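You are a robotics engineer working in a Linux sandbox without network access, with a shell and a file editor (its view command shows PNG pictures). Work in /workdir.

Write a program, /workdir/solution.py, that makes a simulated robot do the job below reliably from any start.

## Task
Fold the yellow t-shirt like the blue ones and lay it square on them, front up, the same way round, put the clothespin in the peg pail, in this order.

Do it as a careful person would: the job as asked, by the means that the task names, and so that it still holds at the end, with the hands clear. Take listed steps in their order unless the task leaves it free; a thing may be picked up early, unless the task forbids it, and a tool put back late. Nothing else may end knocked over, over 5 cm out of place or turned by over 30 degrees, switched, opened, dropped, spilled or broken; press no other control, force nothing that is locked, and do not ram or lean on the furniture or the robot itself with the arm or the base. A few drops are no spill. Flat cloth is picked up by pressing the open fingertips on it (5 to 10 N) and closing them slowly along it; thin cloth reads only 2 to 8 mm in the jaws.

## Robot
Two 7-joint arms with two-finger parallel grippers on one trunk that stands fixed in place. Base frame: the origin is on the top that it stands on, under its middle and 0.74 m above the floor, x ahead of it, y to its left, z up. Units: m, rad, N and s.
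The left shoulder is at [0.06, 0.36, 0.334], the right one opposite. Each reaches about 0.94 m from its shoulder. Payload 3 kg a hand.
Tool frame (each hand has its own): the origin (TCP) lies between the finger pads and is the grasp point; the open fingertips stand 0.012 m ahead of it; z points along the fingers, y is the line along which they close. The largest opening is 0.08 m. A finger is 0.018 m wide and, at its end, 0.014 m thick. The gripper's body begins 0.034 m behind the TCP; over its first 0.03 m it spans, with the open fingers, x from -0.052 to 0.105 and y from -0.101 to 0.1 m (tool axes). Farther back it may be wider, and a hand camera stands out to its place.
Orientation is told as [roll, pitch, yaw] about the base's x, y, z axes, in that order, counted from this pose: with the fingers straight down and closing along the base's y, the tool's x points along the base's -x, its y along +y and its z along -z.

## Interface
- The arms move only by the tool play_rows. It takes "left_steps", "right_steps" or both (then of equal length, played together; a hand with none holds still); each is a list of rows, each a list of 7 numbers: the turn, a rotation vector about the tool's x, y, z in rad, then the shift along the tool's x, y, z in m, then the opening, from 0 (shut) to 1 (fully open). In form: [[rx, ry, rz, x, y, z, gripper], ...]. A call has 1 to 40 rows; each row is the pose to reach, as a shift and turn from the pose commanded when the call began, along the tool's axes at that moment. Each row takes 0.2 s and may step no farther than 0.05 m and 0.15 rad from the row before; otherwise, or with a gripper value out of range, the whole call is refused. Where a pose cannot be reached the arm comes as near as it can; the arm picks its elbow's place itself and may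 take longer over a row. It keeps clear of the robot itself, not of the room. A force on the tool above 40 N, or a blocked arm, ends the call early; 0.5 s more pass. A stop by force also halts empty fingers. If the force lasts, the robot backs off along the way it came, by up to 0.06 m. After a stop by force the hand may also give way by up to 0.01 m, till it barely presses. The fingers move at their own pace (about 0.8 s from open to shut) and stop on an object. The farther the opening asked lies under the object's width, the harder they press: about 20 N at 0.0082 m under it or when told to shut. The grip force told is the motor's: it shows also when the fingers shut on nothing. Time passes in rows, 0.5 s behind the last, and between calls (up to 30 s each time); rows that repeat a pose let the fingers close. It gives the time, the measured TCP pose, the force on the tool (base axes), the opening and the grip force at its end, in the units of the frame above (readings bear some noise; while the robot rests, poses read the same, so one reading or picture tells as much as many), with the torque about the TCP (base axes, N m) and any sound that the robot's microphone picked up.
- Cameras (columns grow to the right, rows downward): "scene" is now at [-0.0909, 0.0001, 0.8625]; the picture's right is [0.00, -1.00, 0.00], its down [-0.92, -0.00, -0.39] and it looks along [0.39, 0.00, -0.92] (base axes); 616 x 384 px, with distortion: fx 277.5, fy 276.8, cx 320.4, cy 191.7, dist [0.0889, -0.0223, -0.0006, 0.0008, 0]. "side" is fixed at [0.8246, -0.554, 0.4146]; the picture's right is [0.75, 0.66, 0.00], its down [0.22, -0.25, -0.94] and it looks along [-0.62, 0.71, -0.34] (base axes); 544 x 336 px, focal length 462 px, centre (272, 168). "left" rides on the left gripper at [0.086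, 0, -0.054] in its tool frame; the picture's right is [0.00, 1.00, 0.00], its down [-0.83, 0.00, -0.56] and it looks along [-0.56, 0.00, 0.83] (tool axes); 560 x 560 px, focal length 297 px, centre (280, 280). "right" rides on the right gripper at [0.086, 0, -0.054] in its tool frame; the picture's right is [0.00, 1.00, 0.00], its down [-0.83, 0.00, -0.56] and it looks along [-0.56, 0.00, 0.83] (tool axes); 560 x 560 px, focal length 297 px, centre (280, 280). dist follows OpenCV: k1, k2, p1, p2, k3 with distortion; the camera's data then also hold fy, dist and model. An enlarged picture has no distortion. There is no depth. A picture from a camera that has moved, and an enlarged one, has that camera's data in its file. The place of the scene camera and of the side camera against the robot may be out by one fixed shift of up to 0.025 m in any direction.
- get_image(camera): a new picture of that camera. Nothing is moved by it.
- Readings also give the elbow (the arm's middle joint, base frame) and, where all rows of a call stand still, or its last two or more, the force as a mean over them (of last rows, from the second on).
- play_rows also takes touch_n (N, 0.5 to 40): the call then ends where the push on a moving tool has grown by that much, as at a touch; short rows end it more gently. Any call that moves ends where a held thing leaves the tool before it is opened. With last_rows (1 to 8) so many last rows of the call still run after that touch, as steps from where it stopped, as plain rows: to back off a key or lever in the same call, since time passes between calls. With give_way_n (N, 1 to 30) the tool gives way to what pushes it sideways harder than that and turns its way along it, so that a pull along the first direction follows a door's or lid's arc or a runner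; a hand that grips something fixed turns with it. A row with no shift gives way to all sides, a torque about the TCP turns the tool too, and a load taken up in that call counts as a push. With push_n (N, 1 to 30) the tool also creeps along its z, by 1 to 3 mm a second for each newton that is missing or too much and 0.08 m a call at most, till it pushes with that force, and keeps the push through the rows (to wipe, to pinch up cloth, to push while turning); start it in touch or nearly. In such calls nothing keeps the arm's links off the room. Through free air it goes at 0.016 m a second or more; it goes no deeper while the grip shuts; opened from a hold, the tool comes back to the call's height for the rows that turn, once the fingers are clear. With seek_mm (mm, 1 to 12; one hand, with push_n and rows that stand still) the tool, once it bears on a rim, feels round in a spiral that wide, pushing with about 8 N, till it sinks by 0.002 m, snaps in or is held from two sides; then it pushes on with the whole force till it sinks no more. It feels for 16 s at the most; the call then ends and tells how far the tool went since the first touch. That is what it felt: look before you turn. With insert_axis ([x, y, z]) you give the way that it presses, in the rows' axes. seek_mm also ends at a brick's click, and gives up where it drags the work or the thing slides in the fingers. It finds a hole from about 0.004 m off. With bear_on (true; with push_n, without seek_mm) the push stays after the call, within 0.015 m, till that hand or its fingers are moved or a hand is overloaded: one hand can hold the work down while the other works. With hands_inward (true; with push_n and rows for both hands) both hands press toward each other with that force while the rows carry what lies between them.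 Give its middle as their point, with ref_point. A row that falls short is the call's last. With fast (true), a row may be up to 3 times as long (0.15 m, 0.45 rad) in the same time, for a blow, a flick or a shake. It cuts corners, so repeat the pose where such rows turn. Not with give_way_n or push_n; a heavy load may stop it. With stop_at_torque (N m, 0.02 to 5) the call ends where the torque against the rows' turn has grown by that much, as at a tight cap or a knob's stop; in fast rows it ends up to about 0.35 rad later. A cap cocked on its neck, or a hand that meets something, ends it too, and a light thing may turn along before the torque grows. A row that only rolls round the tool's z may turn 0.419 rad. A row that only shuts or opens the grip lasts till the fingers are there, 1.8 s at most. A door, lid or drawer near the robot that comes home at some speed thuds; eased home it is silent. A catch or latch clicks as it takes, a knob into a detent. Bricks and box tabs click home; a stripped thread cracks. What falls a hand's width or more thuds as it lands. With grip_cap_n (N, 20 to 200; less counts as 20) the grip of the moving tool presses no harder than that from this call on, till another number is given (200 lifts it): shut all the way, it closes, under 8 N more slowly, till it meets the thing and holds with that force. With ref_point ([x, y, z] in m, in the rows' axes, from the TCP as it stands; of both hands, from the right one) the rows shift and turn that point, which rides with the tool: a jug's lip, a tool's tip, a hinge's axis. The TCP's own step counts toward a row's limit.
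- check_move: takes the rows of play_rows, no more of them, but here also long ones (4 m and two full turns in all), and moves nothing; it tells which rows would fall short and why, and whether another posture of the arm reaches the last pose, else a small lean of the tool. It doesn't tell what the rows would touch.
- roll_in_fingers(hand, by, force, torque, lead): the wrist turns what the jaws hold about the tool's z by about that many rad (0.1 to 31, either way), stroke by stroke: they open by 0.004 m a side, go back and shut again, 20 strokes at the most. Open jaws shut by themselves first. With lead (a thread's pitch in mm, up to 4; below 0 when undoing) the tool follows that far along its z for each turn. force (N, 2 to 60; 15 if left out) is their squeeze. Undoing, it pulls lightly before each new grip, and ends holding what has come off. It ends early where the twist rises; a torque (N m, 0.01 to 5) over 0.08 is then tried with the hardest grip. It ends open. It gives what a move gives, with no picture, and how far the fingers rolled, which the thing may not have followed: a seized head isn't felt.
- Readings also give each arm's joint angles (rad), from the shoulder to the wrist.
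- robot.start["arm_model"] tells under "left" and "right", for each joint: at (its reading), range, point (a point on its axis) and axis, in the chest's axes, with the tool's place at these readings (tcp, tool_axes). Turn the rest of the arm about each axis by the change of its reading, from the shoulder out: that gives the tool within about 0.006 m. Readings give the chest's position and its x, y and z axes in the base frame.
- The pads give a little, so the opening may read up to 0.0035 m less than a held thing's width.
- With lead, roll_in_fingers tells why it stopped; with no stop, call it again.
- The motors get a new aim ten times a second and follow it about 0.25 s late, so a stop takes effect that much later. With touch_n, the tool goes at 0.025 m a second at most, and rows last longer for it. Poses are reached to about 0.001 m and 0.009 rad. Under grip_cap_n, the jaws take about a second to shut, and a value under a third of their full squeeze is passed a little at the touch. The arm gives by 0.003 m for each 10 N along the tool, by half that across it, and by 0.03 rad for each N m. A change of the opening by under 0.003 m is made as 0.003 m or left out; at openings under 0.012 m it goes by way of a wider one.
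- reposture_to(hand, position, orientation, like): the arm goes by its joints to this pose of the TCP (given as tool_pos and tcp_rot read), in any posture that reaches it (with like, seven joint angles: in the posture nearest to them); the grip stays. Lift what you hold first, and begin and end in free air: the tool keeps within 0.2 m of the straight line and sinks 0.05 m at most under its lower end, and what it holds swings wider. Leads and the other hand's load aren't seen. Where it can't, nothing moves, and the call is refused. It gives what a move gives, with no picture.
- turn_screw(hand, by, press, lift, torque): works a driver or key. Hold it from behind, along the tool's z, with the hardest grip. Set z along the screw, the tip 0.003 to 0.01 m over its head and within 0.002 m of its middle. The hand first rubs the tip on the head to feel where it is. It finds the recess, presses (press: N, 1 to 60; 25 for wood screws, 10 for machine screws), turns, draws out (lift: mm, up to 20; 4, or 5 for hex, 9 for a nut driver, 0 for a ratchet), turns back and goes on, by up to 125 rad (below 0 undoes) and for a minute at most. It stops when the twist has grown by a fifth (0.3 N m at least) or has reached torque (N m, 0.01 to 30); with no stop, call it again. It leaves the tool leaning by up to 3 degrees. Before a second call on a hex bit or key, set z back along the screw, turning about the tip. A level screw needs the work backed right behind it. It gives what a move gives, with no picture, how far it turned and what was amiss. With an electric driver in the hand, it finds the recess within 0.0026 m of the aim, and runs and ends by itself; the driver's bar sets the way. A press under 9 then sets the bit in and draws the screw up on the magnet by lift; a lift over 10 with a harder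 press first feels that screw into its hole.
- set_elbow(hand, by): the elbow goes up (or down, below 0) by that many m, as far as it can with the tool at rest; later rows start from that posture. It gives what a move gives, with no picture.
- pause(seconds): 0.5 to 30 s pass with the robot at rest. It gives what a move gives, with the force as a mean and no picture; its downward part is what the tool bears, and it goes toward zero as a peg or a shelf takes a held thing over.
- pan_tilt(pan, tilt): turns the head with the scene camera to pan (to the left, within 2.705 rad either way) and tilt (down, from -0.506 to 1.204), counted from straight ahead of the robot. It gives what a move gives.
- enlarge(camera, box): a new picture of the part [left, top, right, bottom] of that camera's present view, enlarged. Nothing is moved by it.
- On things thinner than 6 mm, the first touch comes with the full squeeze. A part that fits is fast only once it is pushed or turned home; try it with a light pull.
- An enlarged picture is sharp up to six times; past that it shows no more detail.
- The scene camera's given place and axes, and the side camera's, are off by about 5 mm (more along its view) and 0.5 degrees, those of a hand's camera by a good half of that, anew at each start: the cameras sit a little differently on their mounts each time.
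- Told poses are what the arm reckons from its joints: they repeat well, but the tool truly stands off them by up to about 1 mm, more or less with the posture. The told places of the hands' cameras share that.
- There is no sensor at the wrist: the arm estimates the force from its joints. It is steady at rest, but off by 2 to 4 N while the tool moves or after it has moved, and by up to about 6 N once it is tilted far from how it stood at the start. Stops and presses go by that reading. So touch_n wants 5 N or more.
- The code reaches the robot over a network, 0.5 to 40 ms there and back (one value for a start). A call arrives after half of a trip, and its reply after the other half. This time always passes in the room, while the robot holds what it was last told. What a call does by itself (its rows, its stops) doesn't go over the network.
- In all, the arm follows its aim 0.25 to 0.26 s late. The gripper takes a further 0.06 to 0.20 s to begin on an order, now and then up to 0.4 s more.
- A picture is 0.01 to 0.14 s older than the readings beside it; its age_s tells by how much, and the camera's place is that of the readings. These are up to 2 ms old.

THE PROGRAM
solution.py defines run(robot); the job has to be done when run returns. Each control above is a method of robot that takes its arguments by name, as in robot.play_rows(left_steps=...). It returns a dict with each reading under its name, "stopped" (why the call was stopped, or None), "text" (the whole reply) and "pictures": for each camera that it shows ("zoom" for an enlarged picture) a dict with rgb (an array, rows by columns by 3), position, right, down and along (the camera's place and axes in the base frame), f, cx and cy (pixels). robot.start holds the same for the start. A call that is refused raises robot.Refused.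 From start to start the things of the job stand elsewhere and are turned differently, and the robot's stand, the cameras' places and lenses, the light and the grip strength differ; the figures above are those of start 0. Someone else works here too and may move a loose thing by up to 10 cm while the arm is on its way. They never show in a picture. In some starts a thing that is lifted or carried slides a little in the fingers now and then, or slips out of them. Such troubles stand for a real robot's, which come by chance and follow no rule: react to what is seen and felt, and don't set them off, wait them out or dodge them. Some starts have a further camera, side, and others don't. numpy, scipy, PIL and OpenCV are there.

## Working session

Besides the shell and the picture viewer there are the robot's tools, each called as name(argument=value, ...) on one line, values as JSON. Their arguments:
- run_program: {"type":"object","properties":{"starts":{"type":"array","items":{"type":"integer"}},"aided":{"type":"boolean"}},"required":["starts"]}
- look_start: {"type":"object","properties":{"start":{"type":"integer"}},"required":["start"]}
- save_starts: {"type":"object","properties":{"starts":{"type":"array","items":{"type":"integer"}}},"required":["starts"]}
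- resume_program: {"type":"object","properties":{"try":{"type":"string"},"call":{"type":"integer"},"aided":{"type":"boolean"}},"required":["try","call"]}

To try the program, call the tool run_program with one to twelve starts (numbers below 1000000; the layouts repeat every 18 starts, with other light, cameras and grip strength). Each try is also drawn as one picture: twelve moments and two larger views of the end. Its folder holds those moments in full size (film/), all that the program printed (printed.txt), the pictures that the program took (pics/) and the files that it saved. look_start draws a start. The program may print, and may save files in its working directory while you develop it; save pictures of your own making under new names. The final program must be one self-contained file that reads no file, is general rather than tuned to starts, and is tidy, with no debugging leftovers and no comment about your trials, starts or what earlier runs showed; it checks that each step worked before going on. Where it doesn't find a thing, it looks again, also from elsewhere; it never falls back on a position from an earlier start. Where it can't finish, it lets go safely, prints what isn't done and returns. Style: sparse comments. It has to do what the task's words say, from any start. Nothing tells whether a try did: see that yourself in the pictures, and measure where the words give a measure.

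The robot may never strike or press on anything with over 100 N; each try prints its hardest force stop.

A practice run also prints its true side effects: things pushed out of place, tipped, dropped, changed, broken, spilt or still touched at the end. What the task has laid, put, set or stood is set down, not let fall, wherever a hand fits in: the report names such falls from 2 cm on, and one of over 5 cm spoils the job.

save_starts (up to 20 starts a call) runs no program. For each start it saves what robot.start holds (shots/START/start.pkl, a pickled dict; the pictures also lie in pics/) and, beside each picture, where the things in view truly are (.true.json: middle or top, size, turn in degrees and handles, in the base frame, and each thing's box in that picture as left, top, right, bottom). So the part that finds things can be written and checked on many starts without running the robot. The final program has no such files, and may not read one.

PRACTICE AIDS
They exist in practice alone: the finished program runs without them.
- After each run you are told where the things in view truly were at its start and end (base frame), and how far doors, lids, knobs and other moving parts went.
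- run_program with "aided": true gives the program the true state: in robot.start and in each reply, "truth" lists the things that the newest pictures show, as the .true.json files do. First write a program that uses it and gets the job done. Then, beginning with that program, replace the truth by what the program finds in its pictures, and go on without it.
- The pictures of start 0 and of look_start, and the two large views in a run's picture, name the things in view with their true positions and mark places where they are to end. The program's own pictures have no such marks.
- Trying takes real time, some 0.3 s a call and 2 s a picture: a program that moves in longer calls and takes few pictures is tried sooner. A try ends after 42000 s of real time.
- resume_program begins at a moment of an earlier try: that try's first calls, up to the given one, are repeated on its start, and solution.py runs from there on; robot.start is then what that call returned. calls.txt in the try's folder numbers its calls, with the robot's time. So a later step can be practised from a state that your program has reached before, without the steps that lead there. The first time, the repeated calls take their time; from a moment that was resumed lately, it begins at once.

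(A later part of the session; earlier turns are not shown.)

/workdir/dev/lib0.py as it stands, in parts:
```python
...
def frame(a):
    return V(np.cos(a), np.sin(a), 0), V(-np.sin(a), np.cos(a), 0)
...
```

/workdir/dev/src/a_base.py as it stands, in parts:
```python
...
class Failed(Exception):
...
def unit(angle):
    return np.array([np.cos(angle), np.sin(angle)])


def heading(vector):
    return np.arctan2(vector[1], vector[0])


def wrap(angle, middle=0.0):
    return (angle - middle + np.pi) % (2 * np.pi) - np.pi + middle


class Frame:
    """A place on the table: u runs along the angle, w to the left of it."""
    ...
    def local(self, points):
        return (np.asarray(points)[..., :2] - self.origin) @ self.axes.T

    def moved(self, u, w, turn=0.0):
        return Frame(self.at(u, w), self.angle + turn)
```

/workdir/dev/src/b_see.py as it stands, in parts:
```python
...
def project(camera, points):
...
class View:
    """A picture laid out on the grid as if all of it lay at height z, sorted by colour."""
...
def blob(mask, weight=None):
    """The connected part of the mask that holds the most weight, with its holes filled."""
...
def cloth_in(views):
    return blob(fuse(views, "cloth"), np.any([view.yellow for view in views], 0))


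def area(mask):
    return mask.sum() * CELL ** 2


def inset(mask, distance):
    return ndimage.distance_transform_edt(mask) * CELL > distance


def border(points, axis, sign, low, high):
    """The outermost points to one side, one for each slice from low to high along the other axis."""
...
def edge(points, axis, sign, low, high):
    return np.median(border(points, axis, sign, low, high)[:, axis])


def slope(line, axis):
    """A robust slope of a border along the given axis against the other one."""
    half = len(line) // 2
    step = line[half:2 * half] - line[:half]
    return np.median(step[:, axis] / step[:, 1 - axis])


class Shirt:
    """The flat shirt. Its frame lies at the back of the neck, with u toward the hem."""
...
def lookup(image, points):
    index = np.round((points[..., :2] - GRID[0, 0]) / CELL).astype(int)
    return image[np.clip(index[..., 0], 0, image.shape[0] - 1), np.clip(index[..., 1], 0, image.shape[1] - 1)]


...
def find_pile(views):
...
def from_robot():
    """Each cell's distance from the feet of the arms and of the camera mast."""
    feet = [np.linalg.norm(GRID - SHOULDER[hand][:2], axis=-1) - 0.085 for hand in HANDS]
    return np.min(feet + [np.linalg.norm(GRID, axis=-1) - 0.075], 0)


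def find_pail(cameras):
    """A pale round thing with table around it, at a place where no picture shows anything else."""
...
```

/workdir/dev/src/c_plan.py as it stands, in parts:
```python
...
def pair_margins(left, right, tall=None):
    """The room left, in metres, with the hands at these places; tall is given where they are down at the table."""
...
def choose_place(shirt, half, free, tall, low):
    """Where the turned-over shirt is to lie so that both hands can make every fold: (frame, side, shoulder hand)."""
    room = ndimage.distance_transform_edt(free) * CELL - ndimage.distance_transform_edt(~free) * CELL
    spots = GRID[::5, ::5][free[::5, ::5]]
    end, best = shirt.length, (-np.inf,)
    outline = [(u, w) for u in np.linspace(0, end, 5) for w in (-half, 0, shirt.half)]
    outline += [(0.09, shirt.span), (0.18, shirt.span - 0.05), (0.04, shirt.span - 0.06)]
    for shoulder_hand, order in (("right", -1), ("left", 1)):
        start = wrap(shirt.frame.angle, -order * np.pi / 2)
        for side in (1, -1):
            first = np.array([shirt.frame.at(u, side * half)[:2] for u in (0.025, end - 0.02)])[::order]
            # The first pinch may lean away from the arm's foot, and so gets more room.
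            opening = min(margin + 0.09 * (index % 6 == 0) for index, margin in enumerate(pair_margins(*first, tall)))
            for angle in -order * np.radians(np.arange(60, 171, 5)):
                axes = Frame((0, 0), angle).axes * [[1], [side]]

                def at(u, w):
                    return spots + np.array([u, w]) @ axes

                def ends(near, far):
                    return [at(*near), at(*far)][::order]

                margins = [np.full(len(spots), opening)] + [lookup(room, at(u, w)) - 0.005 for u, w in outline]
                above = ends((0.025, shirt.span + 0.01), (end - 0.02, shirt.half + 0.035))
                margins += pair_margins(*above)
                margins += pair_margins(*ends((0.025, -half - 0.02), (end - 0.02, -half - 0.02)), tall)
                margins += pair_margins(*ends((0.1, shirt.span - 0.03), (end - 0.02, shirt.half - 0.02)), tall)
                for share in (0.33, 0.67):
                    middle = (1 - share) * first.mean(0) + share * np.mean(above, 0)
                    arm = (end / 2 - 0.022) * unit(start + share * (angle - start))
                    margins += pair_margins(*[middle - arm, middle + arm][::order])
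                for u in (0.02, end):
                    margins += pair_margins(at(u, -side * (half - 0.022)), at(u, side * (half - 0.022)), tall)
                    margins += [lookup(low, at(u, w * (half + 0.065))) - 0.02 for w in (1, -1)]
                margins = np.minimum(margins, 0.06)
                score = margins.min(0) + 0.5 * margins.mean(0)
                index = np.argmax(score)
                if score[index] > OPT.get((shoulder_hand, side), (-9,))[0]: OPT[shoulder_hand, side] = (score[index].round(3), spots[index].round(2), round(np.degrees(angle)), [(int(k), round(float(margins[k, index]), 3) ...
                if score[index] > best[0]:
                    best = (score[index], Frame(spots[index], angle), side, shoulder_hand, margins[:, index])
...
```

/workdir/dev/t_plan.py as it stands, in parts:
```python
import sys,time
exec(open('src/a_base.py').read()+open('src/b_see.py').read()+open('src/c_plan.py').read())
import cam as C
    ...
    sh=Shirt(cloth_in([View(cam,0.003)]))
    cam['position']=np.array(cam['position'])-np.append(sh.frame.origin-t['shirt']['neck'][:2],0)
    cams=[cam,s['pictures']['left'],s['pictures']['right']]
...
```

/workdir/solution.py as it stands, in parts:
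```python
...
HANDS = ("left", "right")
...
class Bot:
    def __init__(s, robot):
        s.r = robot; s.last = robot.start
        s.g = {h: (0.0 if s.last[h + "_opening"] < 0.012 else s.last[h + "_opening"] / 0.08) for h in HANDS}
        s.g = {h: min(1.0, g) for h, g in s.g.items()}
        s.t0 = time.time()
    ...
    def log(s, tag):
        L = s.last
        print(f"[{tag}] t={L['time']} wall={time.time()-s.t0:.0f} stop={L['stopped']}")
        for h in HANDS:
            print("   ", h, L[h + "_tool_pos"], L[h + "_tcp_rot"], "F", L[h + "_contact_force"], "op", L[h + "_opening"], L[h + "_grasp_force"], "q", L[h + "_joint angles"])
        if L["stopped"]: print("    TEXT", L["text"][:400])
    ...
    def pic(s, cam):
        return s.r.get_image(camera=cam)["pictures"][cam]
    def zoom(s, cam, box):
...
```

View /workdir/pics/t.png

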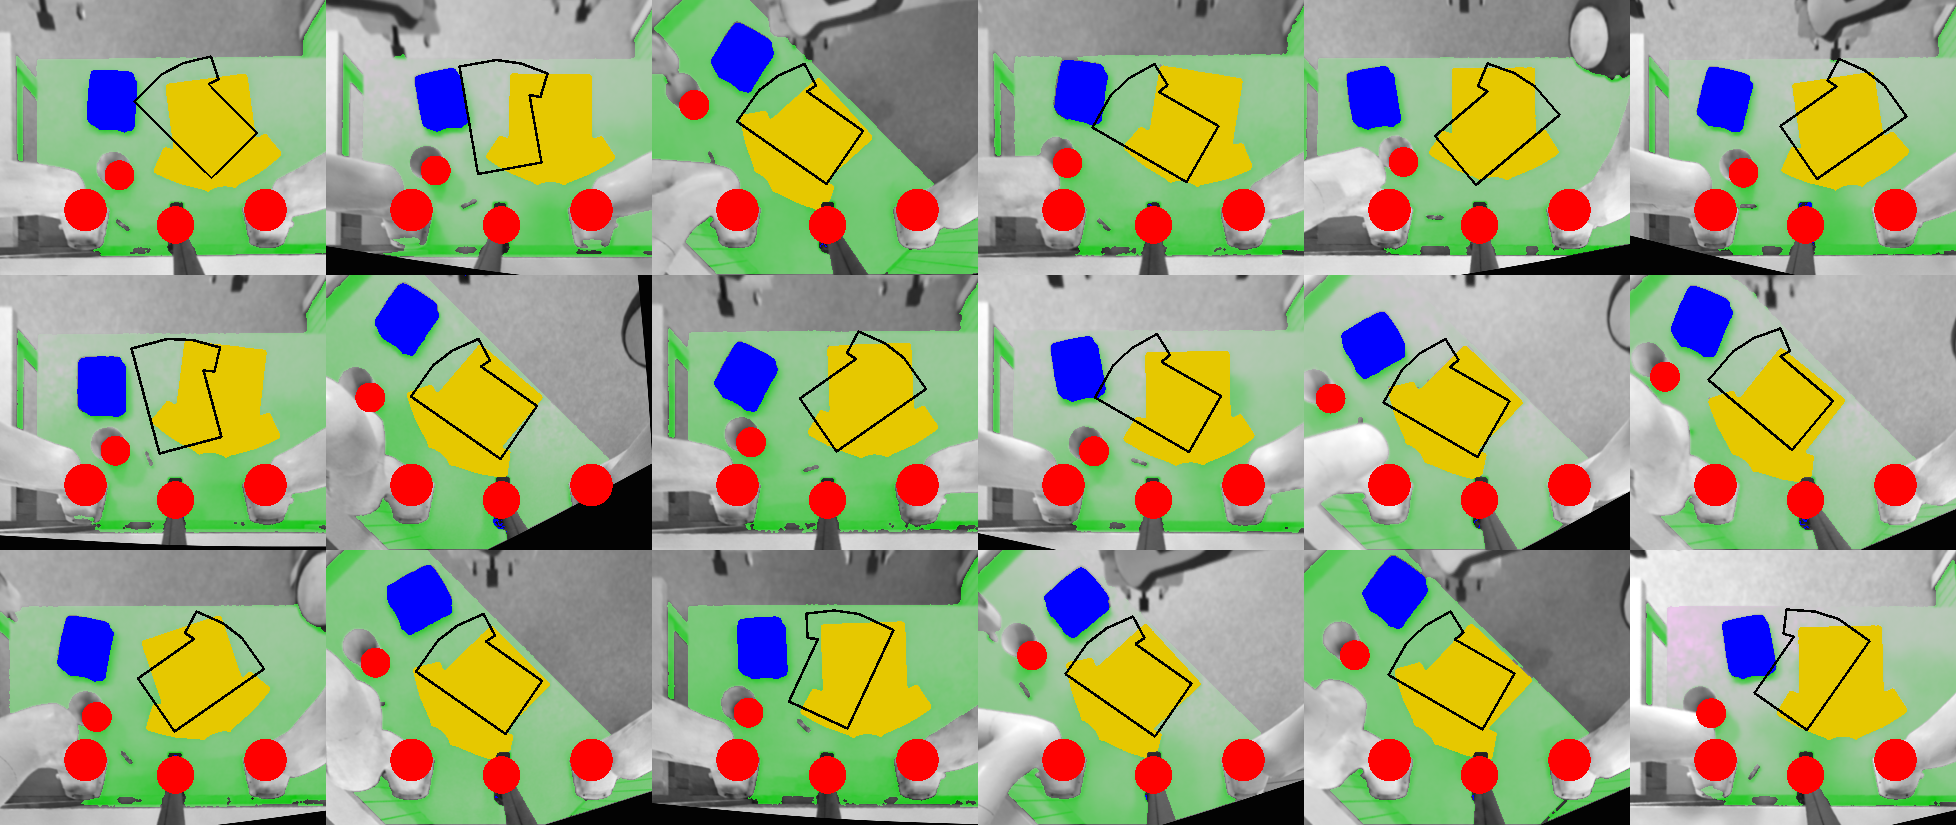

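```bash
cd /workdir/dev; python3 - <<'E'
s=open('src/c_plan.py').read()
a=s.index("                for share in (0.33"); b=s.index("                for u in (0.02, end)")
s=s[:a]+s[b:]
s=s.replace("        start = wrap(shirt.frame.angle, -order * np.pi / 2)\n","")
s=s.replace("margins += pair_margins(*above)","margins += [margin + 0.03 for margin in pair_margins(*above)]")
open('src/c_plan.py','w').write(s)
E
python3 t_plan.py | sed 's/np.float64//'
```

```text
0 pail [0.007 0.004] score 0.053 min 0.025 [ 1  0 24 30] [ 0.59 -0.26] 145 1 right t 3.2
      ('right', 1) ((0.053), array([ 0.59, -0.26]), 145, [(1, 0.025), (0, 0.025), (24, 0.028), (30, 0.029), (72, 0.029)])
      ('right', -1) ((-0.003), array([ 0.51, -0.31]), 140, [(0, -0.03), (72, -0.024), (30, -0.008), (69, 0.006), (42, 0.033)])
      ('left', 1) ((0.005), array([0.56, 0.1 ]), -135, [(0, -0.021), (62, -0.02), (69, -0.018), (16, -0.013), (1, -0.013)])
1 pail [0.008 0.015] score 0.052 min 0.024 [72  1 24 43] [ 0.58 -0.26] 145 1 right t 2.9
      ('right', 1) ((0.052), array([ 0.58, -0.26]), 145, [(72, 0.024), (1, 0.025), (24, 0.026), (43, 0.028), (42, 0.031)])
      ('right', -1) ((-0.007), array([ 0.55, -0.24]), 150, [(0, -0.034), (72, -0.016), (30, 0.008), (69, 0.008), (3, 0.027)])
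      ('left', 1) ((0.006), array([0.65, 0.02]), -170, [(3, -0.019), (0, -0.019), (20, -0.014), (43, -0.012), (62, -0.012)])
2 pail [0.028 0.011] score 0.045 min 0.016 [ 0 37 46 61] [0.58 0.21] -135 -1 left t 2.9
      ('left', 1) ((0.038), array([0.49, 0.31]), -125, [(61, 0.011), (16, 0.013), (36, 0.015), (68, 0.022), (34, 0.023)])
      ('left', -1) ((0.045), array([0.58, 0.21]), -135, [(0, 0.016), (37, 0.017), (46, 0.03), (61, 0.036), (48, 0.049)])
3 pail [0.014 0.008] score 0.043 min 0.015 [ 0 42  1 72] [ 0.6  -0.22] 145 1 right t 3.3
      ('right', 1) ((0.043), array([ 0.62, -0.17]), 155, [(0, 0.015), (72, 0.016), (1, 0.017), (42, 0.029), (24, 0.034)])
      ('right', -1) ((0.026), array([ 0.51, -0.35]), 125, [(0, -0.003), (50, -0.0), (16, 0.003), (18, 0.025), (30, 0.025)])
      ('left', 1) ((0.015), array([0.47, 0.2 ]), -120, [(31, -0.012), (28, -0.003), (2, -0.003), (1, 0.005), (69, 0.005)])
4 pail [0.014 0.   ] score 0.043 min 0.015 [16 50 31 30] [ 0.47 -0.35] 120 -1 right t 2.6
      ('right', 1) ((0.038), array([ 0.6 , -0.19]), 150, [(0, 0.009), (42, 0.017), (72, 0.017), (1, 0.019), (24, 0.053)])
      ('right', -1) ((0.043), array([ 0.47, -0.35]), 120, [(16, 0.015), (50, 0.017), (31, 0.022), (30, 0.023), (28, 0.024)])
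      ('left', 1) ((0.034), array([0.61, 0.12]), -165, [(66, 0.007), (27, 0.009), (3, 0.013), (43, 0.017), (22, 0.018)])
      ('left', -1) ((-0.02), array([0.62, 0.13]), -135, [(0, -0.048), (1, -0.021), (40, -0.007), (71, 0.033), (2, 0.047)])
5 pail [0.005 0.01 ] score 0.050 min 0.021 [72  0 24 42] [ 0.58 -0.26] 145 1 right t 3.0
      ('right', 1) ((0.05), array([ 0.58, -0.26]), 145, [(72, 0.021), (0, 0.024), (24, 0.025), (42, 0.028), (43, 0.029)])
      ('right', -1) ((0.008), array([ 0.45, -0.39]), 110, [(0, -0.02), (50, -0.018), (31, 0.001), (16, 0.001), (65, 0.032)])
      ('left', 1) ((0.006), array([0.57, 0.14]), -140, [(62, -0.02), (0, -0.02), (3, -0.018), (16, -0.013), (18, -0.007)])
6 pail [0.005 0.014] score 0.049 min 0.021 [72 24  0 42] [ 0.58 -0.26] 145 1 right t 2.8
      ('right', 1) ((0.049), array([ 0.58, -0.26]), 145, [(72, 0.021), (24, 0.025), (0, 0.025), (42, 0.028), (43, 0.028)])
      ('right', -1) ((0.011), array([ 0.44, -0.38]), 105, [(0, -0.017), (31, -0.013), (50, -0.01), (16, -0.003), (65, 0.011)])
      ('left', 1) ((0.016), array([0.64, 0.04]), -170, [(43, -0.009), (3, -0.009), (22, -0.005), (34, -0.002), (20, 0.008)])
7 pail [ 0.048 -0.033] score 0.060 min 0.031 [ 0 48 37 42] [0.6  0.21] -140 -1 left t 2.5
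      ('left', 1) ((0.042), array([0.49, 0.31]), -125, [(36, 0.014), (16, 0.015), (30, 0.019), (68, 0.019), (34, 0.019)])
      ('left', -1) ((0.06), array([0.6 , 0.21]), -140, [(0, 0.031), (48, 0.036), (37, 0.037), (42, 0.047), (1, 0.048)])
8 pail [0.009 0.012] score 0.053 min 0.025 [72 42 24  1] [ 0.59 -0.26] 145 1 right t 2.9
      ('right', 1) ((0.053), array([ 0.59, -0.26]), 145, [(72, 0.025), (42, 0.028), (24, 0.028), (1, 0.029), (43, 0.037)])
      ('right', -1) ((0.011), array([ 0.58, -0.23]), 150, [(0, -0.017), (72, -0.002), (3, 0.005), (30, 0.013), (18, 0.023)])
      ('left', 1) ((0.008), array([0.53, 0.13]), -130, [(0, -0.019), (69, -0.018), (31, -0.015), (16, -0.001), (62, 0.009)])
9 pail [0.009 0.018] score 0.032 min 0.003 [ 0 50  1 43] [ 0.61 -0.28] 140 1 right t 2.8
      ('right', 1) ((0.032), array([ 0.61, -0.28]), 140, [(0, 0.003), (50, 0.004), (1, 0.007), (43, 0.046), (42, 0.05)])
      ('right', -1) ((0.01), array([ 0.46, -0.38]), 110, [(0, -0.018), (50, -0.015), (16, -0.001), (31, 0.009), (65, 0.027)])
      ('left', 1) ((0.015), array([0.49, 0.19]), -120, [(31, -0.011), (1, -0.011), (71, 0.001), (16, 0.002), (2, 0.003)])
10 pail [0.004 0.004] score 0.052 min 0.024 [ 0  4 37  5] [0.59 0.2 ] -135 -1 left t 2.6
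      ('left', 1) ((0.045), array([0.47, 0.34]), -120, [(6, 0.018), (34, 0.018), (2, 0.02), (25, 0.022), (68, 0.022)])
      ('left', -1) ((0.052), array([0.59, 0.2 ]), -135, [(0, 0.024), (4, 0.026), (37, 0.027), (5, 0.028), (46, 0.031)])
11 pail [0.035 0.024] score 0.049 min 0.020 [0 1 4 5] [0.62 0.19] -140 -1 left t 2.6
      ('left', 1) ((0.024), array([0.54, 0.31]), -135, [(0, -0.004), (16, 0.002), (36, 0.006), (6, 0.009), (66, 0.019)])
      ('left', -1) ((0.049), array([0.62, 0.18]), -145, [(0, 0.02), (1, 0.026), (48, 0.031), (16, 0.034), (4, 0.043)])
12 pail [0.014 0.009] score 0.051 min 0.022 [ 0 42 43  1] [ 0.59 -0.26] 140 1 right t 2.7
      ('right', 1) ((0.051), array([ 0.59, -0.26]), 140, [(0, 0.022), (42, 0.024), (43, 0.025), (1, 0.026), (50, 0.033)])
      ('right', -1) ((0.038), array([ 0.52, -0.28]), 130, [(0, 0.01), (16, 0.011), (30, 0.012), (74, 0.022), (18, 0.025)])
      ('left', 1) ((-0.011), array([0.63, 0.12]), -165, [(0, -0.037), (62, -0.02), (3, -0.001), (27, 0.009), (66, 0.018)])
13 pail [0.033 0.028] score 0.046 min 0.017 [ 0 37 46  2] [0.59 0.21] -135 -1 left t 2.5
      ('left', 1) ((0.03), array([0.49, 0.29]), -125, [(61, 0.003), (16, 0.004), (34, 0.004), (68, 0.01), (3, 0.015)])
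      ('left', -1) ((0.046), array([0.59, 0.21]), -135, [(0, 0.017), (37, 0.02), (46, 0.029), (2, 0.041), (1, 0.047)])
14 pail [0.015 0.016] score 0.050 min 0.021 [ 0 42  1 72] [ 0.6  -0.24] 145 1 right t 2.9
      ('right', 1) ((0.05), array([ 0.6 , -0.24]), 145, [(0, 0.021), (42, 0.025), (1, 0.025), (72, 0.029), (76, 0.04)])
      ('right', -1) ((0.012), array([ 0.47, -0.38]), 115, [(0, -0.016), (50, -0.014), (16, 0.007), (31, 0.022), (28, 0.038)])
      ('left', 1) ((0.01), array([0.66, 0.04]), -170, [(3, -0.015), (62, -0.014), (20, -0.009), (43, -0.005), (0, 0.0)])
15 pail [0.024 0.   ] score 0.050 min 0.022 [ 0 37  1  2] [0.59 0.21] -135 -1 left t 2.7
      ('left', 1) ((0.026), array([0.48, 0.3 ]), -125, [(61, -0.0), (34, 0.004), (68, 0.004), (36, 0.007), (30, 0.007)])
      ('left', -1) ((0.05), array([0.59, 0.2 ]), -140, [(0, 0.022), (48, 0.025), (37, 0.03), (61, 0.034), (2, 0.036)])
16 pail [0.027 0.025] score 0.038 min 0.011 [30 53 34 61] [0.48 0.32] -120 1 left t 2.8
      ('left', 1) ((0.038), array([0.48, 0.32]), -120, [(30, 0.011), (53, 0.012), (34, 0.012), (61, 0.02), (0, 0.021)])
      ('left', -1) ((0.027), array([0.6 , 0.21]), -140, [(0, -0.002), (48, 0.03), (42, 0.035), (37, 0.037), (46, 0.047)])
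17 pail [0.037 0.015] score 0.037 min 0.008 [ 0  1 42 72] [ 0.61 -0.19] 150 1 right t 2.9
      ('right', 1) ((0.037), array([ 0.61, -0.22]), 145, [(0, 0.008), (1, 0.008), (76, 0.022), (42, 0.03), (72, 0.044)])
      ('right', -1) ((0.01), array([ 0.5 , -0.33]), 135, [(0, -0.018), (30, -0.018), (72, -0.018), (69, 0.023), (50, 0.034)])
      ('left', 1) ((0.005), array([0.63, 0.05]), -170, [(62, -0.02), (43, -0.016), (22, -0.015), (4, 0.003), (1, 0.007)])
```

View /workdir/pics/t.png

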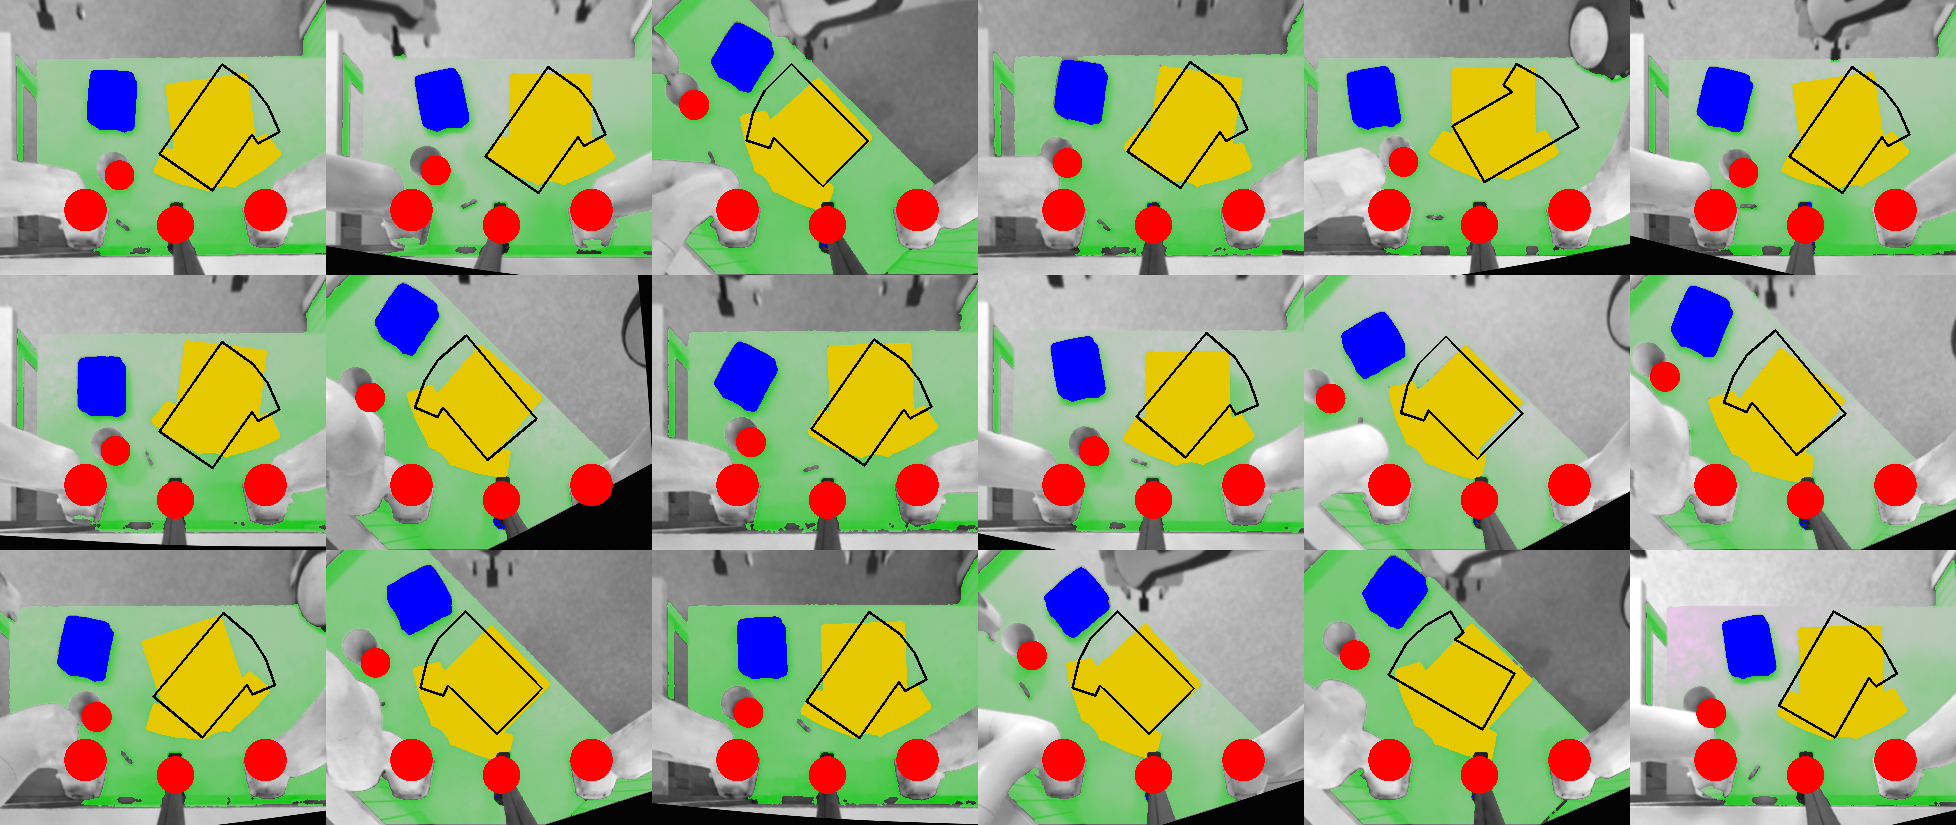

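```bash
cd /workdir/dev; cat > src/c_plan.py <<'E'

# Choosing where to fold

def arm_gap(hand, own, other):
    """How far, seen from above, the other hand stays from this arm."""
    foot = SHOULDER[hand][:2]
    along = own - foot
    share = np.clip(np.sum((other - foot) * along, -1) / np.sum(along * along, -1), 0, 1)
    return np.linalg.norm(foot + share[..., None] * along - other, axis=-1)


def pair_margins(left, right, tall=None, nearest=0.28):
    """The room left, in metres, with the hands at these places; tall is given where they are down at the table."""
    apart = np.linalg.norm(left - right, axis=-1, keepdims=True)
    axis = (left - right) / apart
    across = axis[..., ::-1] * [-1, 1]
    lean = 0.06 * (apart < 0.2) * axis
    margins = []
    for hand, own, other, out in (("left", left, right, 1), ("right", right, left, -1)):
        radius = np.linalg.norm(own - SHOULDER[hand][:2], axis=-1)
        margins += [radius - nearest, 0.81 - radius, arm_gap(hand, own + out * lean, other - out * lean) - 0.19]
        if tall is not None:
            margins += [lookup(tall, own + part) - 0.03 for part in (0.075 * across, -0.075 * across, 0.08 * out * axis)]
    return margins


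def clearance(mask):
    return ndimage.distance_transform_edt(~mask) * CELL - ndimage.distance_transform_edt(mask) * CELL


def choose_place(shirt, half, free, tall, low):
    """Where the turned-over shirt is to lie so that both hands can make every fold.

    Gives its frame, the side that is lifted, and the order in which shoulder and hem go to the left and right hand.
    """
    room, spots = clearance(~free), GRID[::5, ::5][free[::5, ::5]]
    end, best = shirt.length, (np.inf,)
    outline = [(u, w) for u in np.linspace(0, end, 5) for w in (-half, shirt.half)]
    outline += [(0, 0), (end / 2, 0), (end, 0), (0.09, shirt.span), (0.18, shirt.span - 0.05), (0.04, shirt.span - 0.06)]
    for order in (1, -1):
        for side in (1, -1):
            first = [shirt.frame.at(u, side * half)[:2] for u in (0.025, end - 0.02)][::order]
            opening = min(pair_margins(*first, tall, nearest=0.2))
            for angle in -order * np.radians(np.arange(60, 171, 5)):
                axes = Frame((0, 0), angle).axes * [[1], [side]]

                def at(u, w):
                    return spots + np.array([u, w]) @ axes

                def ends(near, far):
                    return [at(*near), at(*far)][::order]

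                margins = [np.full(len(spots), opening)] + [lookup(room, at(u, w)) for u, w in outline]
                margins += pair_margins(*ends((0.025, shirt.span + 0.01), (end - 0.02, shirt.half + 0.035)), nearest=0.25)
                margins += pair_margins(*ends((0.025, -half - 0.01), (end - 0.02, -half - 0.01)), tall)
                margins += pair_margins(*ends((0.1, shirt.span - 0.03), (end - 0.02, shirt.half - 0.02)), tall)
                for u in (0.02, end):
                    margins += pair_margins(at(u, -side * (half - 0.022)), at(u, side * (half - 0.022)), tall)
                    margins += [lookup(low, at(u, w * (half + 0.065))) - 0.02 for w in (1, -1)]
                risk = np.exp(-np.clip(margins, -0.2, 0.2) / 0.012).sum(0)
                index = np.argmin(risk)
                if risk[index] < best[0]:
                    best = (risk[index], Frame(spots[index], angle), side, order, np.array(margins)[:, index])
    note("plan", risk=best[0], at=best[1].origin, angle=np.degrees(best[1].angle), side=best[2], order=best[3], least=best[4].min(), which=np.argsort(best[4])[:4])
    return best[1:4]

E
cat > src/d_arms.py <<'E'

# Moving. A pose is [x, y, z, roll, pitch, yaw, opening]; a pitch above 0 leans the wrist away from the hand's camera.

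def axes_of(pose):
    return Rotation.from_euler("xyz", pose[3:6]).as_matrix() @ np.diag([-1.0, 1.0, -1.0])


def from_foot(hand, point):
    return point[:2] - SHOULDER[hand][:2]


def pose_at(hand, point, yaw, pitch=0.0, opening=0.0, roll=0.0):
    """The yaw is counted so that the way to it stays within the last joint's range."""
    middle = heading(from_foot(hand, point)) + (-0.8 if hand == "left" else 0.8)
    return np.array([*point, roll, pitch, wrap(yaw, middle), opening])


def stretch(hand, pose):
    """The distance from the shoulder to the wrist joint."""
    along = axes_of(pose)[:, 2]
    offset = pose[:3] - 0.207 * along - SHOULDER[hand]
    return np.hypot(offset @ along, np.linalg.norm(np.cross(offset, along)) - 0.088)


def leaned(hand, pose, low=-0.3, high=0.6):
    """The pose with its pitch changed as little as the arm's reach demands."""
    tries = np.tile(pose, (40, 1))
    tries[:, 4] = np.linspace(low, high, 40)
    tries = np.vstack([pose, tries])
    short = np.array([max(0.0, 0.232 - stretch(hand, one), stretch(hand, one) - 0.705) for one in tries])
    return tries[np.argmin(50 * short + np.abs(tries[:, 4] - pose[4]))]


def pair(left, right, axis=None, pitch=(0.0, 0.0), opening=0.0):
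    """Poses for both hands that close across the axis from the right to the left one, cameras outward."""
    axis = heading(left - right) if axis is None else axis
    return np.array([pose_at("left", left, axis + np.pi, pitch[0], opening),
                     pose_at("right", right, axis, pitch[1], opening)])


def shifted(poses, by, opening=None):
    poses = np.array(poses)
    poses[..., :3] += by
    if opening is not None:
        poses[..., 6] = opening
    return poses


def backed_off(poses, distance):
    return np.array([shifted(pose, -distance * axes_of(pose)[:, 2]) for pose in poses])


def within_ring(poses, near=0.31, far=0.79):
    """Both poses shifted alike until neither is close to its arm's foot or at full stretch."""
    for _ in range(6):
        for index, hand in enumerate(HANDS):
            offset = from_foot(hand, poses[index])
            radius = np.linalg.norm(offset)
            poses = shifted(poses, np.append(offset / radius * (np.clip(radius, near, far) - radius), 0))
    return poses


def swing(start, goal):
    """The way between two pairs of poses on which the hands circle each other and keep off the arms' feet."""
    lines = [poses[0, :2] - poses[1, :2] for poses in (start, goal)]
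    angles, lengths = [wrap(heading(line), np.pi / 2) for line in lines], np.linalg.norm(lines, axis=1)
    radii = [[np.linalg.norm(from_foot(hand, pose)) for hand, pose in zip(HANDS, poses)] for poses in (start, goal)]
    count, way = 2 + int(max(abs(angles[1] - angles[0]) / 0.25, np.abs(goal - start)[:, :2].max() / 0.08)), []
    for share in np.linspace(0, 1, count + 1)[1:-1]:
        poses = start + share * (goal - start)
        arm = np.interp(share, (0, 1), lengths) / 2 * unit(np.interp(share, (0, 1), angles))
        poses[:, :2] = poses[:, :2].mean(0) + [arm, -arm]
        near = np.interp(share, (0, 0.3, 0.7, 1), (min(*radii[0], 0.33), 0.33, 0.33, min(*radii[1], 0.33)))
        way.append(within_ring(poses, near, max(0.79, np.interp(share, (0, 1), np.max(radii, 1)))))
    return way + [goal]


class Arms:
    def __init__(self, robot):
        self.robot, self.state = robot, robot.start
        self.opening = {hand: min(1.0, self.state[hand + "_opening"] / 0.08) for hand in HANDS}

    def pose(self, hand):
        roll, pitch, yaw = self.state[hand + "_tcp_rot"]
        return pose_at(hand, np.array(self.state[hand + "_tool_pos"]), yaw, pitch, self.opening[hand], roll)

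    def poses(self, hands=HANDS):
        return np.array([self.pose(hand) for hand in hands])

    def picture(self, camera):
        return self.robot.get_image(camera=camera)["pictures"][camera]

    def rows(self, hand, poses):
        start = self.pose(hand)
        axes = axes_of(start)
        return [[*map(float, Rotation.from_matrix(axes.T @ axes_of(pose)).as_rotvec()),
                 *map(float, axes.T @ (pose[:3] - start[:3])), float(np.clip(pose[6], 0, 1))] for pose in poses]

    def move(self, way, hands=HANDS, step=0.045, turn=0.12, **options):
        """Goes through the way's points, each of them a pose for every hand named. Gives the reason of a stop."""
        way = [np.reshape(poses, (len(hands), 7)) for poses in way]
        dense = [self.poses(hands)]
        for goal in way:
            start = dense[-1]
            change = goal - start
            count = max(np.linalg.norm(change[:, :3], axis=1).max() / step, np.abs(change[:, 3:6]).sum(1).max() / turn)
            for share in np.linspace(0, 1, int(np.ceil(max(count - 0.05, 1))) + 1)[1:]:
                dense.append(np.column_stack([(start + share * change)[:, :6], goal[:, 6]]))
        dense = np.array(dense[1:])
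        while len(dense):
            part, dense = dense[:40], dense[40:]
            steps = {hand + "_steps": self.rows(hand, part[:, index]) for index, hand in enumerate(hands)}
            self.state = self.robot.play_rows(**steps, **options)
            self.opening.update(zip(hands, part[-1, :, 6]))
            trace(self, hands, part)
            if self.state["stopped"]:
                return self.state["stopped"]
            if len(dense) and np.linalg.norm(self.poses(hands)[:, :3] - dense[0, :, :3], axis=1).max() > 0.05:
                return "fell short"
        return None

    def go(self, way, hands=HANDS, **options):
        stopped = self.move(way, hands, **options)
        if stopped:
            raise Failed(f"a move was stopped: {stopped}")

    def travel(self, goal, **options):
        self.go(swing(self.poses(), goal), **options)

    def pinch(self, hands=HANDS, force=7, wait=2):
        steps = {hand + "_steps": [[0, 0, 0, 0, 0, 0, float(self.opening[hand] * share)] for share in [1] * wait + [0.6, 0.3, 0]]
                 for hand in hands}
        self.state = self.robot.play_rows(**steps, push_n=force)
        self.opening.update({hand: 0.0 for hand in hands})
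        trace(self, hands, None)

    def let_go(self, outward, hands=HANDS):
        """Opens a little, then draws the fingers off over the cloth's edge, which smooths it out."""
        poses, outward = self.poses(hands), np.append(outward, 0)
        self.go([shifted(poses, 0, 0.2), shifted(poses, 0.012 * outward + 0.003 * UP, 0.4),
                 shifted(poses, 0.027 * outward + 0.02 * UP, 0.4), backed_off(shifted(poses, 0.03 * outward, 0.4), 0.07)], hands)

    def look(self, place, axis, z=0.003):
        """Both hands' pictures of a place, from either side of it."""
        frame = Frame(place, wrap(axis, np.pi / 2))
        self.travel(within_ring(pair(frame.at(0.16, 0, 0.35), frame.at(-0.16, 0, 0.35), opening=0.45)))
        return [View(self.picture(hand), z) for hand in HANDS]

E
cat > src/e_fold.py <<'E'

# The shirt

def corner(mask, frame, direction, distance):
    """The point that lies farthest in the direction (u, w) and still the distance inside the cloth."""
    points = frame.local(GRID[inset(mask, distance)])
    reach = points @ direction
    return points[reach > reach.max() - 0.003 * np.linalg.norm(direction)].mean(0)


class Job:
    def __init__(self, robot):
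        self.robot, self.arms = robot, Arms(robot)

    def get_ready(self):
        """Brings the hands up and round in front of the robot, along arcs about the arms' feet."""
        arms = self.arms
        start = shifted(arms.poses(), 0, 0.45)
        start[:, 2] = np.maximum(start[:, 2], 0.38)
        way = [start]
        turns = [heading(from_foot(hand, pose)) for hand, pose in zip(HANDS, start)]
        for share in np.linspace(0.2, 1, 5):
            poses = start.copy()
            for pose, hand, turn, goal in zip(poses, HANDS, turns, (0.0, 0.3)):
                radius = np.linalg.norm(from_foot(hand, pose))
                pose[:2] = SHOULDER[hand][:2] + (radius + share * (0.45 - radius)) * unit(turn + share * (goal - turn))
            way.append(poses)
        arms.go(way)

    def survey(self):
        arms = self.arms
        self.get_ready()
        scene = arms.picture("scene")
        rough = Shirt(cloth_in([View(scene, 0.003)]))
        views = arms.look(rough.frame.at(0.2, 0), np.pi / 2)
        mask = cloth_in(views)
        self.shirt = shirt = Shirt(mask)
        self.scene_error = rough.frame.at(rough.length / 2, 0) - shirt.frame.at(shirt.length / 2, 0)
        scene["position"] = scene["position"] - self.scene_error
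        show("shirt", self, mask, views, shirt.frame)
        self.pile = find_pile([View(scene, PILE_TOP - 0.006)])
        self.half = 0.091
        pail = find_pail([scene] + [view.camera for view in views])
        tall = from_robot()
        if pail is not None:
            tall = np.minimum(tall, np.linalg.norm(GRID - pail, axis=-1) - PAIL_RADIUS - 0.01)
        free = ndimage.binary_closing(np.any([view.table for view in views + [View(scene, 0)]], 0) | mask, iterations=2)
        free &= blob(free, mask) & (tall > 0)
        self.strip, self.side, self.order = choose_place(shirt, self.half, free, tall, clearance(self.pile.mask))

    def take(self, poses, hands=HANDS, **options):
        arms = self.arms
        above = backed_off(poses, 0.09)
        arms.go(swing(arms.poses(), shifted(above, 0.08 * UP)) + [above, backed_off(poses, 0.02), poses])
        arms.pinch(hands, **options)
        snap(self, "pinched")

    def ends(self, shoulder, hem, axis=None, pitch=(0.0, 0.0), opening=0.0):
        """Poses for the hand at the shoulder and the hand at the hem."""
        axis = None if axis is None else axis + (np.pi if self.order == 1 else 0)
        poses = pair(*[shoulder, hem][::self.order], axis, pitch[::self.order], opening)
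        return np.array([leaned(hand, pose) for hand, pose in zip(HANDS, poses)])

    def turn_over(self):
        """Lifts the shirt by one fold line, so that this side falls to its back, and lays it front down."""
        arms, shirt, strip, side, half = self.arms, self.shirt, self.strip, self.side, self.half
        top = edge(shirt.points, 0, -1, side * half - 0.006, side * half + 0.006) + 0.02
        bottom = shirt.length - 0.02
        grasp = self.ends(shirt.frame.at(top, side * half, 0.019), shirt.frame.at(bottom, side * half, 0.019),
                          pitch=(0.15, 0.0), opening=0.45)
        grasp[:, 2] += 0.004 * np.abs(grasp[:, 4])
        self.take(grasp)
        pitch = grasp[::self.order, 4]

        def over(near, far, z):
            slack = bottom - top - np.sqrt((bottom - top) ** 2 - (near - far) ** 2)
            return self.ends(strip.at(top, side * near, z), strip.at(bottom - slack, side * far, z), pitch=pitch)

        held = arms.poses()
        inward = shirt.frame.at(0.0, -side * 0.02) - shirt.frame.at(0, 0)
        lifted = [within_ring(shifted(held, inward + (z - 0.018) * UP), near) for z, near in ((0.1, 0.25), (0.24, 0.3), (0.385, 0.31))]
        start = over(shirt.span + 0.015, shirt.half + 0.04, 0.375)
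        arms.go(lifted, step=0.04)
        snap(self, "lifted")
        arms.go(swing(arms.poses(), start), step=0.04)
        snap(self, "carried")
        arms.go([over(shirt.span - 0.03, shirt.half + 0.04, 0.325), over(shirt.half + 0.025, shirt.half + 0.025, 0.28),
                 over(shirt.half - 0.025, shirt.half - 0.025, 0.24)], step=0.025)
        snap(self, "touching")
        arms.go([over(-half + 0.02, -half + 0.02, 0.045), over(-half - 0.005, -half - 0.005, 0.023)], step=0.03)
        snap(self, "laid")
        arms.let_go(-side * strip.axes[1])

    def fold_side(self):
        """Folds the other side and its sleeve over onto the back."""
        arms, side, half, length = self.arms, self.side, self.half, self.shirt.length
        views = arms.look(self.strip.at(length / 2, side * 0.04), self.strip.angle + (np.pi if self.order == 1 else 0))
        mask, strip = cloth_in(views), self.strip
        for _ in range(2):
            line = border(strip.local(GRID[mask]), 1, -side, 0.05, length - 0.03)
            strip = strip.moved(length / 2, np.median(line[:, 1]) + side * half, slope(line, 1)).moved(-length / 2, 0)
        self.strip = strip
        show("turned", self, mask, views, strip)
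        sleeve, hem = corner(mask, strip, np.array([0.15, side]), 0.02), corner(mask, strip, np.array([1, side]), 0.02)
        note("side", sleeve=sleeve, hem=hem)
        grasp = self.ends(strip.at(*sleeve, 0.019), strip.at(*hem, 0.019), strip.angle, opening=0.42)
        self.take(grasp)

        def at(point, turn):
            radius = side * point[1] - half
            reach = radius * np.cos(turn) + 0.012 * turn / np.pi
            return strip.at(point[0], side * (half + reach), 0.017 + 0.7 * radius * np.sin(turn) + 0.008 * turn / np.pi)

        way = [self.ends(at(sleeve, turn), at(hem, turn), strip.angle, grasp[::self.order, 4]) for turn in np.linspace(0, np.pi, 9)[1:]]
        arms.go(way, step=0.03)
        snap(self, "side over")
        arms.let_go(-side * strip.axes[1])

    def close_pair(self, frame, u, w, z, opening=0.0):
        """Both hands side by side, closing along u and leaning apart; u and w are given for the left and the right one."""
        poses = pair(frame.at(u[0], w[0], z), frame.at(u[1], w[1], z), frame.angle + np.pi / 2, (-0.25, -0.25), opening)
        return poses

    def fold_half(self):
        """Folds the collar's half onto the hem's."""
        arms, strip, length = self.arms, self.strip, self.shirt.length
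        views = arms.look(strip.at(length / 2, 0), strip.angle + (np.pi if self.order == 1 else 0), 0.005)
        mask = cloth_in(views)
        frame = strip.moved(length / 2, 0, np.pi)
        for _ in range(2):
            sides = [border(frame.local(GRID[mask]), 1, sign, -0.18, 0.18) for sign in (1, -1)]
            frame = frame.moved(0, np.mean([np.median(side[:, 1]) for side in sides]), np.mean([slope(side, 1) for side in sides]))
        show("strip", self, mask, views, frame)
        points = frame.local(GRID[mask])
        w = np.array([edge(points, 1, sign, 0.15, 0.2) - sign * 0.022 for sign in (1, -1)])
        w = w.mean() + np.array([1, -1]) * max(0.064, (w[0] - w[1]) / 2)
        top = np.array([edge(points, 0, 1, one - 0.01, one + 0.01) for one in w])
        hem = np.array([edge(points, 0, -1, one - 0.01, one + 0.01) for one in w])
        lower = np.mean([edge(points, 1, sign, -0.2, -0.15) for sign in (1, -1)])
        note("half", w=w, top=top, hem=hem, lower=lower)
        start, goal = top - 0.026, hem + 0.026 + 0.008
        self.take(self.close_pair(frame, start, w, 0.023, 0.45))
        way = []
        for turn in np.linspace(0, np.pi, 11)[1:]:
            share = (1 - np.cos(turn)) / 2
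            z = 0.018 + 0.3 * (start - goal).mean() * np.sin(turn) + 0.012 * share
            way.append(self.close_pair(frame, start + share * (goal - start), w + share * (lower - w.mean()), z))
        arms.go(way[:5], step=0.035)
        snap(self, "half up")
        arms.go(way[5:], step=0.035)
        snap(self, "half over")
        arms.let_go(-frame.axes[0])
        self.bundle = frame.moved((hem.mean() + (top + hem).mean() / 2) / 2, 0)

    def lay_on_pile(self):
        """Lifts the folded shirt by its open end and lays it on the pile, the fold first."""
        arms = self.arms
        views = arms.look(self.pile.frame.origin, self.pile.frame.angle + np.pi / 2, PILE_TOP - 0.004)
        self.pile = pile = find_pile(views)
        show("pile", self, pile.mask, views, pile.frame)
        views = arms.look(self.bundle.origin, self.bundle.angle + np.pi / 2, 0.01)
        bundle = Box(cloth_in(views), self.bundle.angle)
        show("bundle", self, bundle.mask, views, bundle.frame)
        note("bundle", length=bundle.length, width=bundle.width)
        w = np.array([1, -1]) * max(0.064, bundle.width / 2 - 0.024)
        u = np.full(2, np.mean([edge(bundle.points, 0, -1, one - 0.01, one + 0.01) for one in w]) + 0.028)
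        self.take(self.close_pair(bundle.frame, u, w, 0.03, 0.5), wait=3)
        hang = bundle.length / 2 - u[0]
        arms.go([self.close_pair(bundle.frame, u + 0.25 * hang, w, 0.03 + 0.5 * hang)], step=0.03)
        snap(self, "peeling")
        arms.go([self.close_pair(bundle.frame, u + 0.7 * hang, w, 0.03 + hang), within_ring(self.close_pair(bundle.frame, u + 0.8 * hang, w, 0.31))], step=0.035)
        snap(self, "hanging")

        def over(ahead, height):
            poses = self.close_pair(pile.frame, u + ahead, w, PILE_TOP + height)
            return np.array([leaned(hand, pose, -0.85, -0.25) for hand, pose in zip(HANDS, poses)])

        arms.travel(over(hang, hang + 0.05), step=0.04)
        snap(self, "above pile")
        arms.go([over(hang, hang + 0.01), over(hang - 0.04, hang - 0.015), over(0.08, 0.105)], step=0.025)
        snap(self, "laying")
        arms.go([over(0.005, 0.03)], step=0.025)
        snap(self, "on pile")
        arms.let_go(-pile.frame.axes[0])
        views = arms.look(pile.frame.origin, pile.frame.angle + np.pi / 2, PILE_TOP + 0.012)
        laid = Box(cloth_in(views), pile.frame.angle)
        show("laid", self, laid.mask, views, pile.frame)
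        note("laid", length=laid.length, width=laid.width, off=pile.frame.local(laid.frame.origin), turn=np.degrees(laid.frame.angle - pile.frame.angle))

E
cat > src/y_debug.py <<'E'

import time as _time, pickle as _pickle
_T0 = _time.time()
_N = [0]
def _fmt(v):
    if isinstance(v, (float, np.floating)): return "%.3f" % v
    if isinstance(v, np.ndarray) and v.dtype.kind == "f": return str(np.round(v, 3).tolist())
    return str(v)
def note(tag, **kw):
    print("##", tag, " ".join(f"{k}={_fmt(v)}" for k, v in kw.items()), flush=True)
def trace(arms, hands, part):
    L = arms.state
    print(f"t={L['time']} wall={_time.time()-_T0:.0f} rows={0 if part is None else len(part)} stop={L['stopped']}")
    for i, h in enumerate(hands):
        err = "" if part is None else " err %.3f/%.2f" % (np.linalg.norm(arms.pose(h)[:3] - part[-1, i, :3]), np.abs(wrap(arms.pose(h)[3:6] - part[-1, i, 3:6])).max())
        print("   ", h[0], _fmt(arms.pose(h)[:6]), err, "F", np.round(L[h + "_contact_force"], 0).tolist(), "op", L[h + "_opening"], "q", np.round(L[h + "_joint angles"], 2).tolist(), "e", np.round(L[h + "_elbow"], 2).tolist())
    head = L["text"].split("\n")[0]
    if L["stopped"] or "short" in L["text"]: print("    TEXT", L["text"][:500].replace("\n", " | "))
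def snap(job, tag):
    _N[0] += 1
    print("-- snap", _N[0], tag)
    tiles = []
    for cam in ("side", "left", "right"):
        try: im = job.robot.get_image(camera=cam)["pictures"][cam]["rgb"]
        except Exception: continue
        tiles.append(cv2.resize(im, (im.shape[1] * 336 // im.shape[0], 336), interpolation=cv2.INTER_AREA))
    im = np.ascontiguousarray(np.hstack(tiles)[..., ::-1])
    cv2.putText(im, f"{_N[0]} {tag}", (5, 20), 0, 0.7, (255, 255, 255), 2)
    cv2.imwrite(f"snap_{_N[0]:02d}.png", im)
def show(tag, job, mask, views, frame):
    _N[0] += 1
    r = job.robot.get_image(camera="scene")
    tr = [t for t in r.get("truth", []) if "yellow" in t["name"] or (tag == "pile" and "blue" in t["name"])]
    print("-- show", _N[0], tag, "frame", _fmt(frame.origin), "%.1f" % np.degrees(frame.angle), [{k: v for k, v in t.items() if k in ("centre", "corners", "top_z", "neck", "yaw", "lies_open")} for t in tr])
    c = GRID[mask].mean(0); f = Frame(c, frame.angle); R = 0.29 if area(mask) > 0.06 else 0.16
    s = np.linspace(-R, R, 560)
    P = f.origin + s[:, None, None] * f.axes[0] + s[None, :, None] * f.axes[1]
    z = {"pile": 0.04, "laid": 0.055, "bundle": 0.01}.get(tag, 0.004)
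    tiles = []
    for v in views:
        im = cv2.remap(v.camera["rgb"], project(v.camera, np.dstack([P, np.full(P.shape[:2], z)])), None, cv2.INTER_LINEAR)[..., ::-1].copy()
        m = lookup(mask, P).astype(np.uint8)
        cv2.drawContours(im, cv2.findContours(m, cv2.RETR_EXTERNAL, cv2.CHAIN_APPROX_NONE)[0], -1, (255, 0, 255), 1)
        def px(p): return tuple(int(x) for x in ((f.local(p) + R) / (2 * R) * 559)[::-1])
        cv2.line(im, px(frame.at(-0.3, 0)), px(frame.at(0.5, 0)), (255, 255, 255), 1)
        if tag in ("laid", "pile", "bundle"):
            cv2.polylines(im, [np.array([px(frame.at(a * 0.1145, b * 0.0945)) for a, b in [(1, 1), (1, -1), (-1, -1), (-1, 1)]])], True, (0, 0, 255))
        tiles.append(im)
    im = np.hstack(tiles)
    cv2.putText(im, f"{_N[0]} {tag}", (5, 20), 0, 0.7, (255, 255, 255), 2)
    cv2.imwrite(f"show_{_N[0]:02d}.png", im)
    _pickle.dump({k: v for k, v in job.__dict__.items() if k not in ("robot", "arms") and not hasattr(v, "__dict__")} | {k: dict(origin=v.origin, angle=v.angle) for k, v in job.__dict__.items() if isinstance(v, Frame)}, open(f"state_{_N[0]:02d}.pkl", "wb"))
E
cat > src/z_run.py <<'E'

def run(robot):
    job = Job(robot)
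    try:
        job.survey()
        job.turn_over()
        job.fold_side()
        job.fold_half()
        job.lay_on_pile()
    except (Failed, robot.Refused) as error:
        print("not done:", error)
        snap(job, "failed")
E
cat src/[a-e]_*.py src/y_debug.py src/z_run.py > ../solution.py; python3 -c "
import ast;ast.parse(open('/workdir/solution.py').read())"; wc -l ../solution.py
```

```text
710 ../solution.py
```

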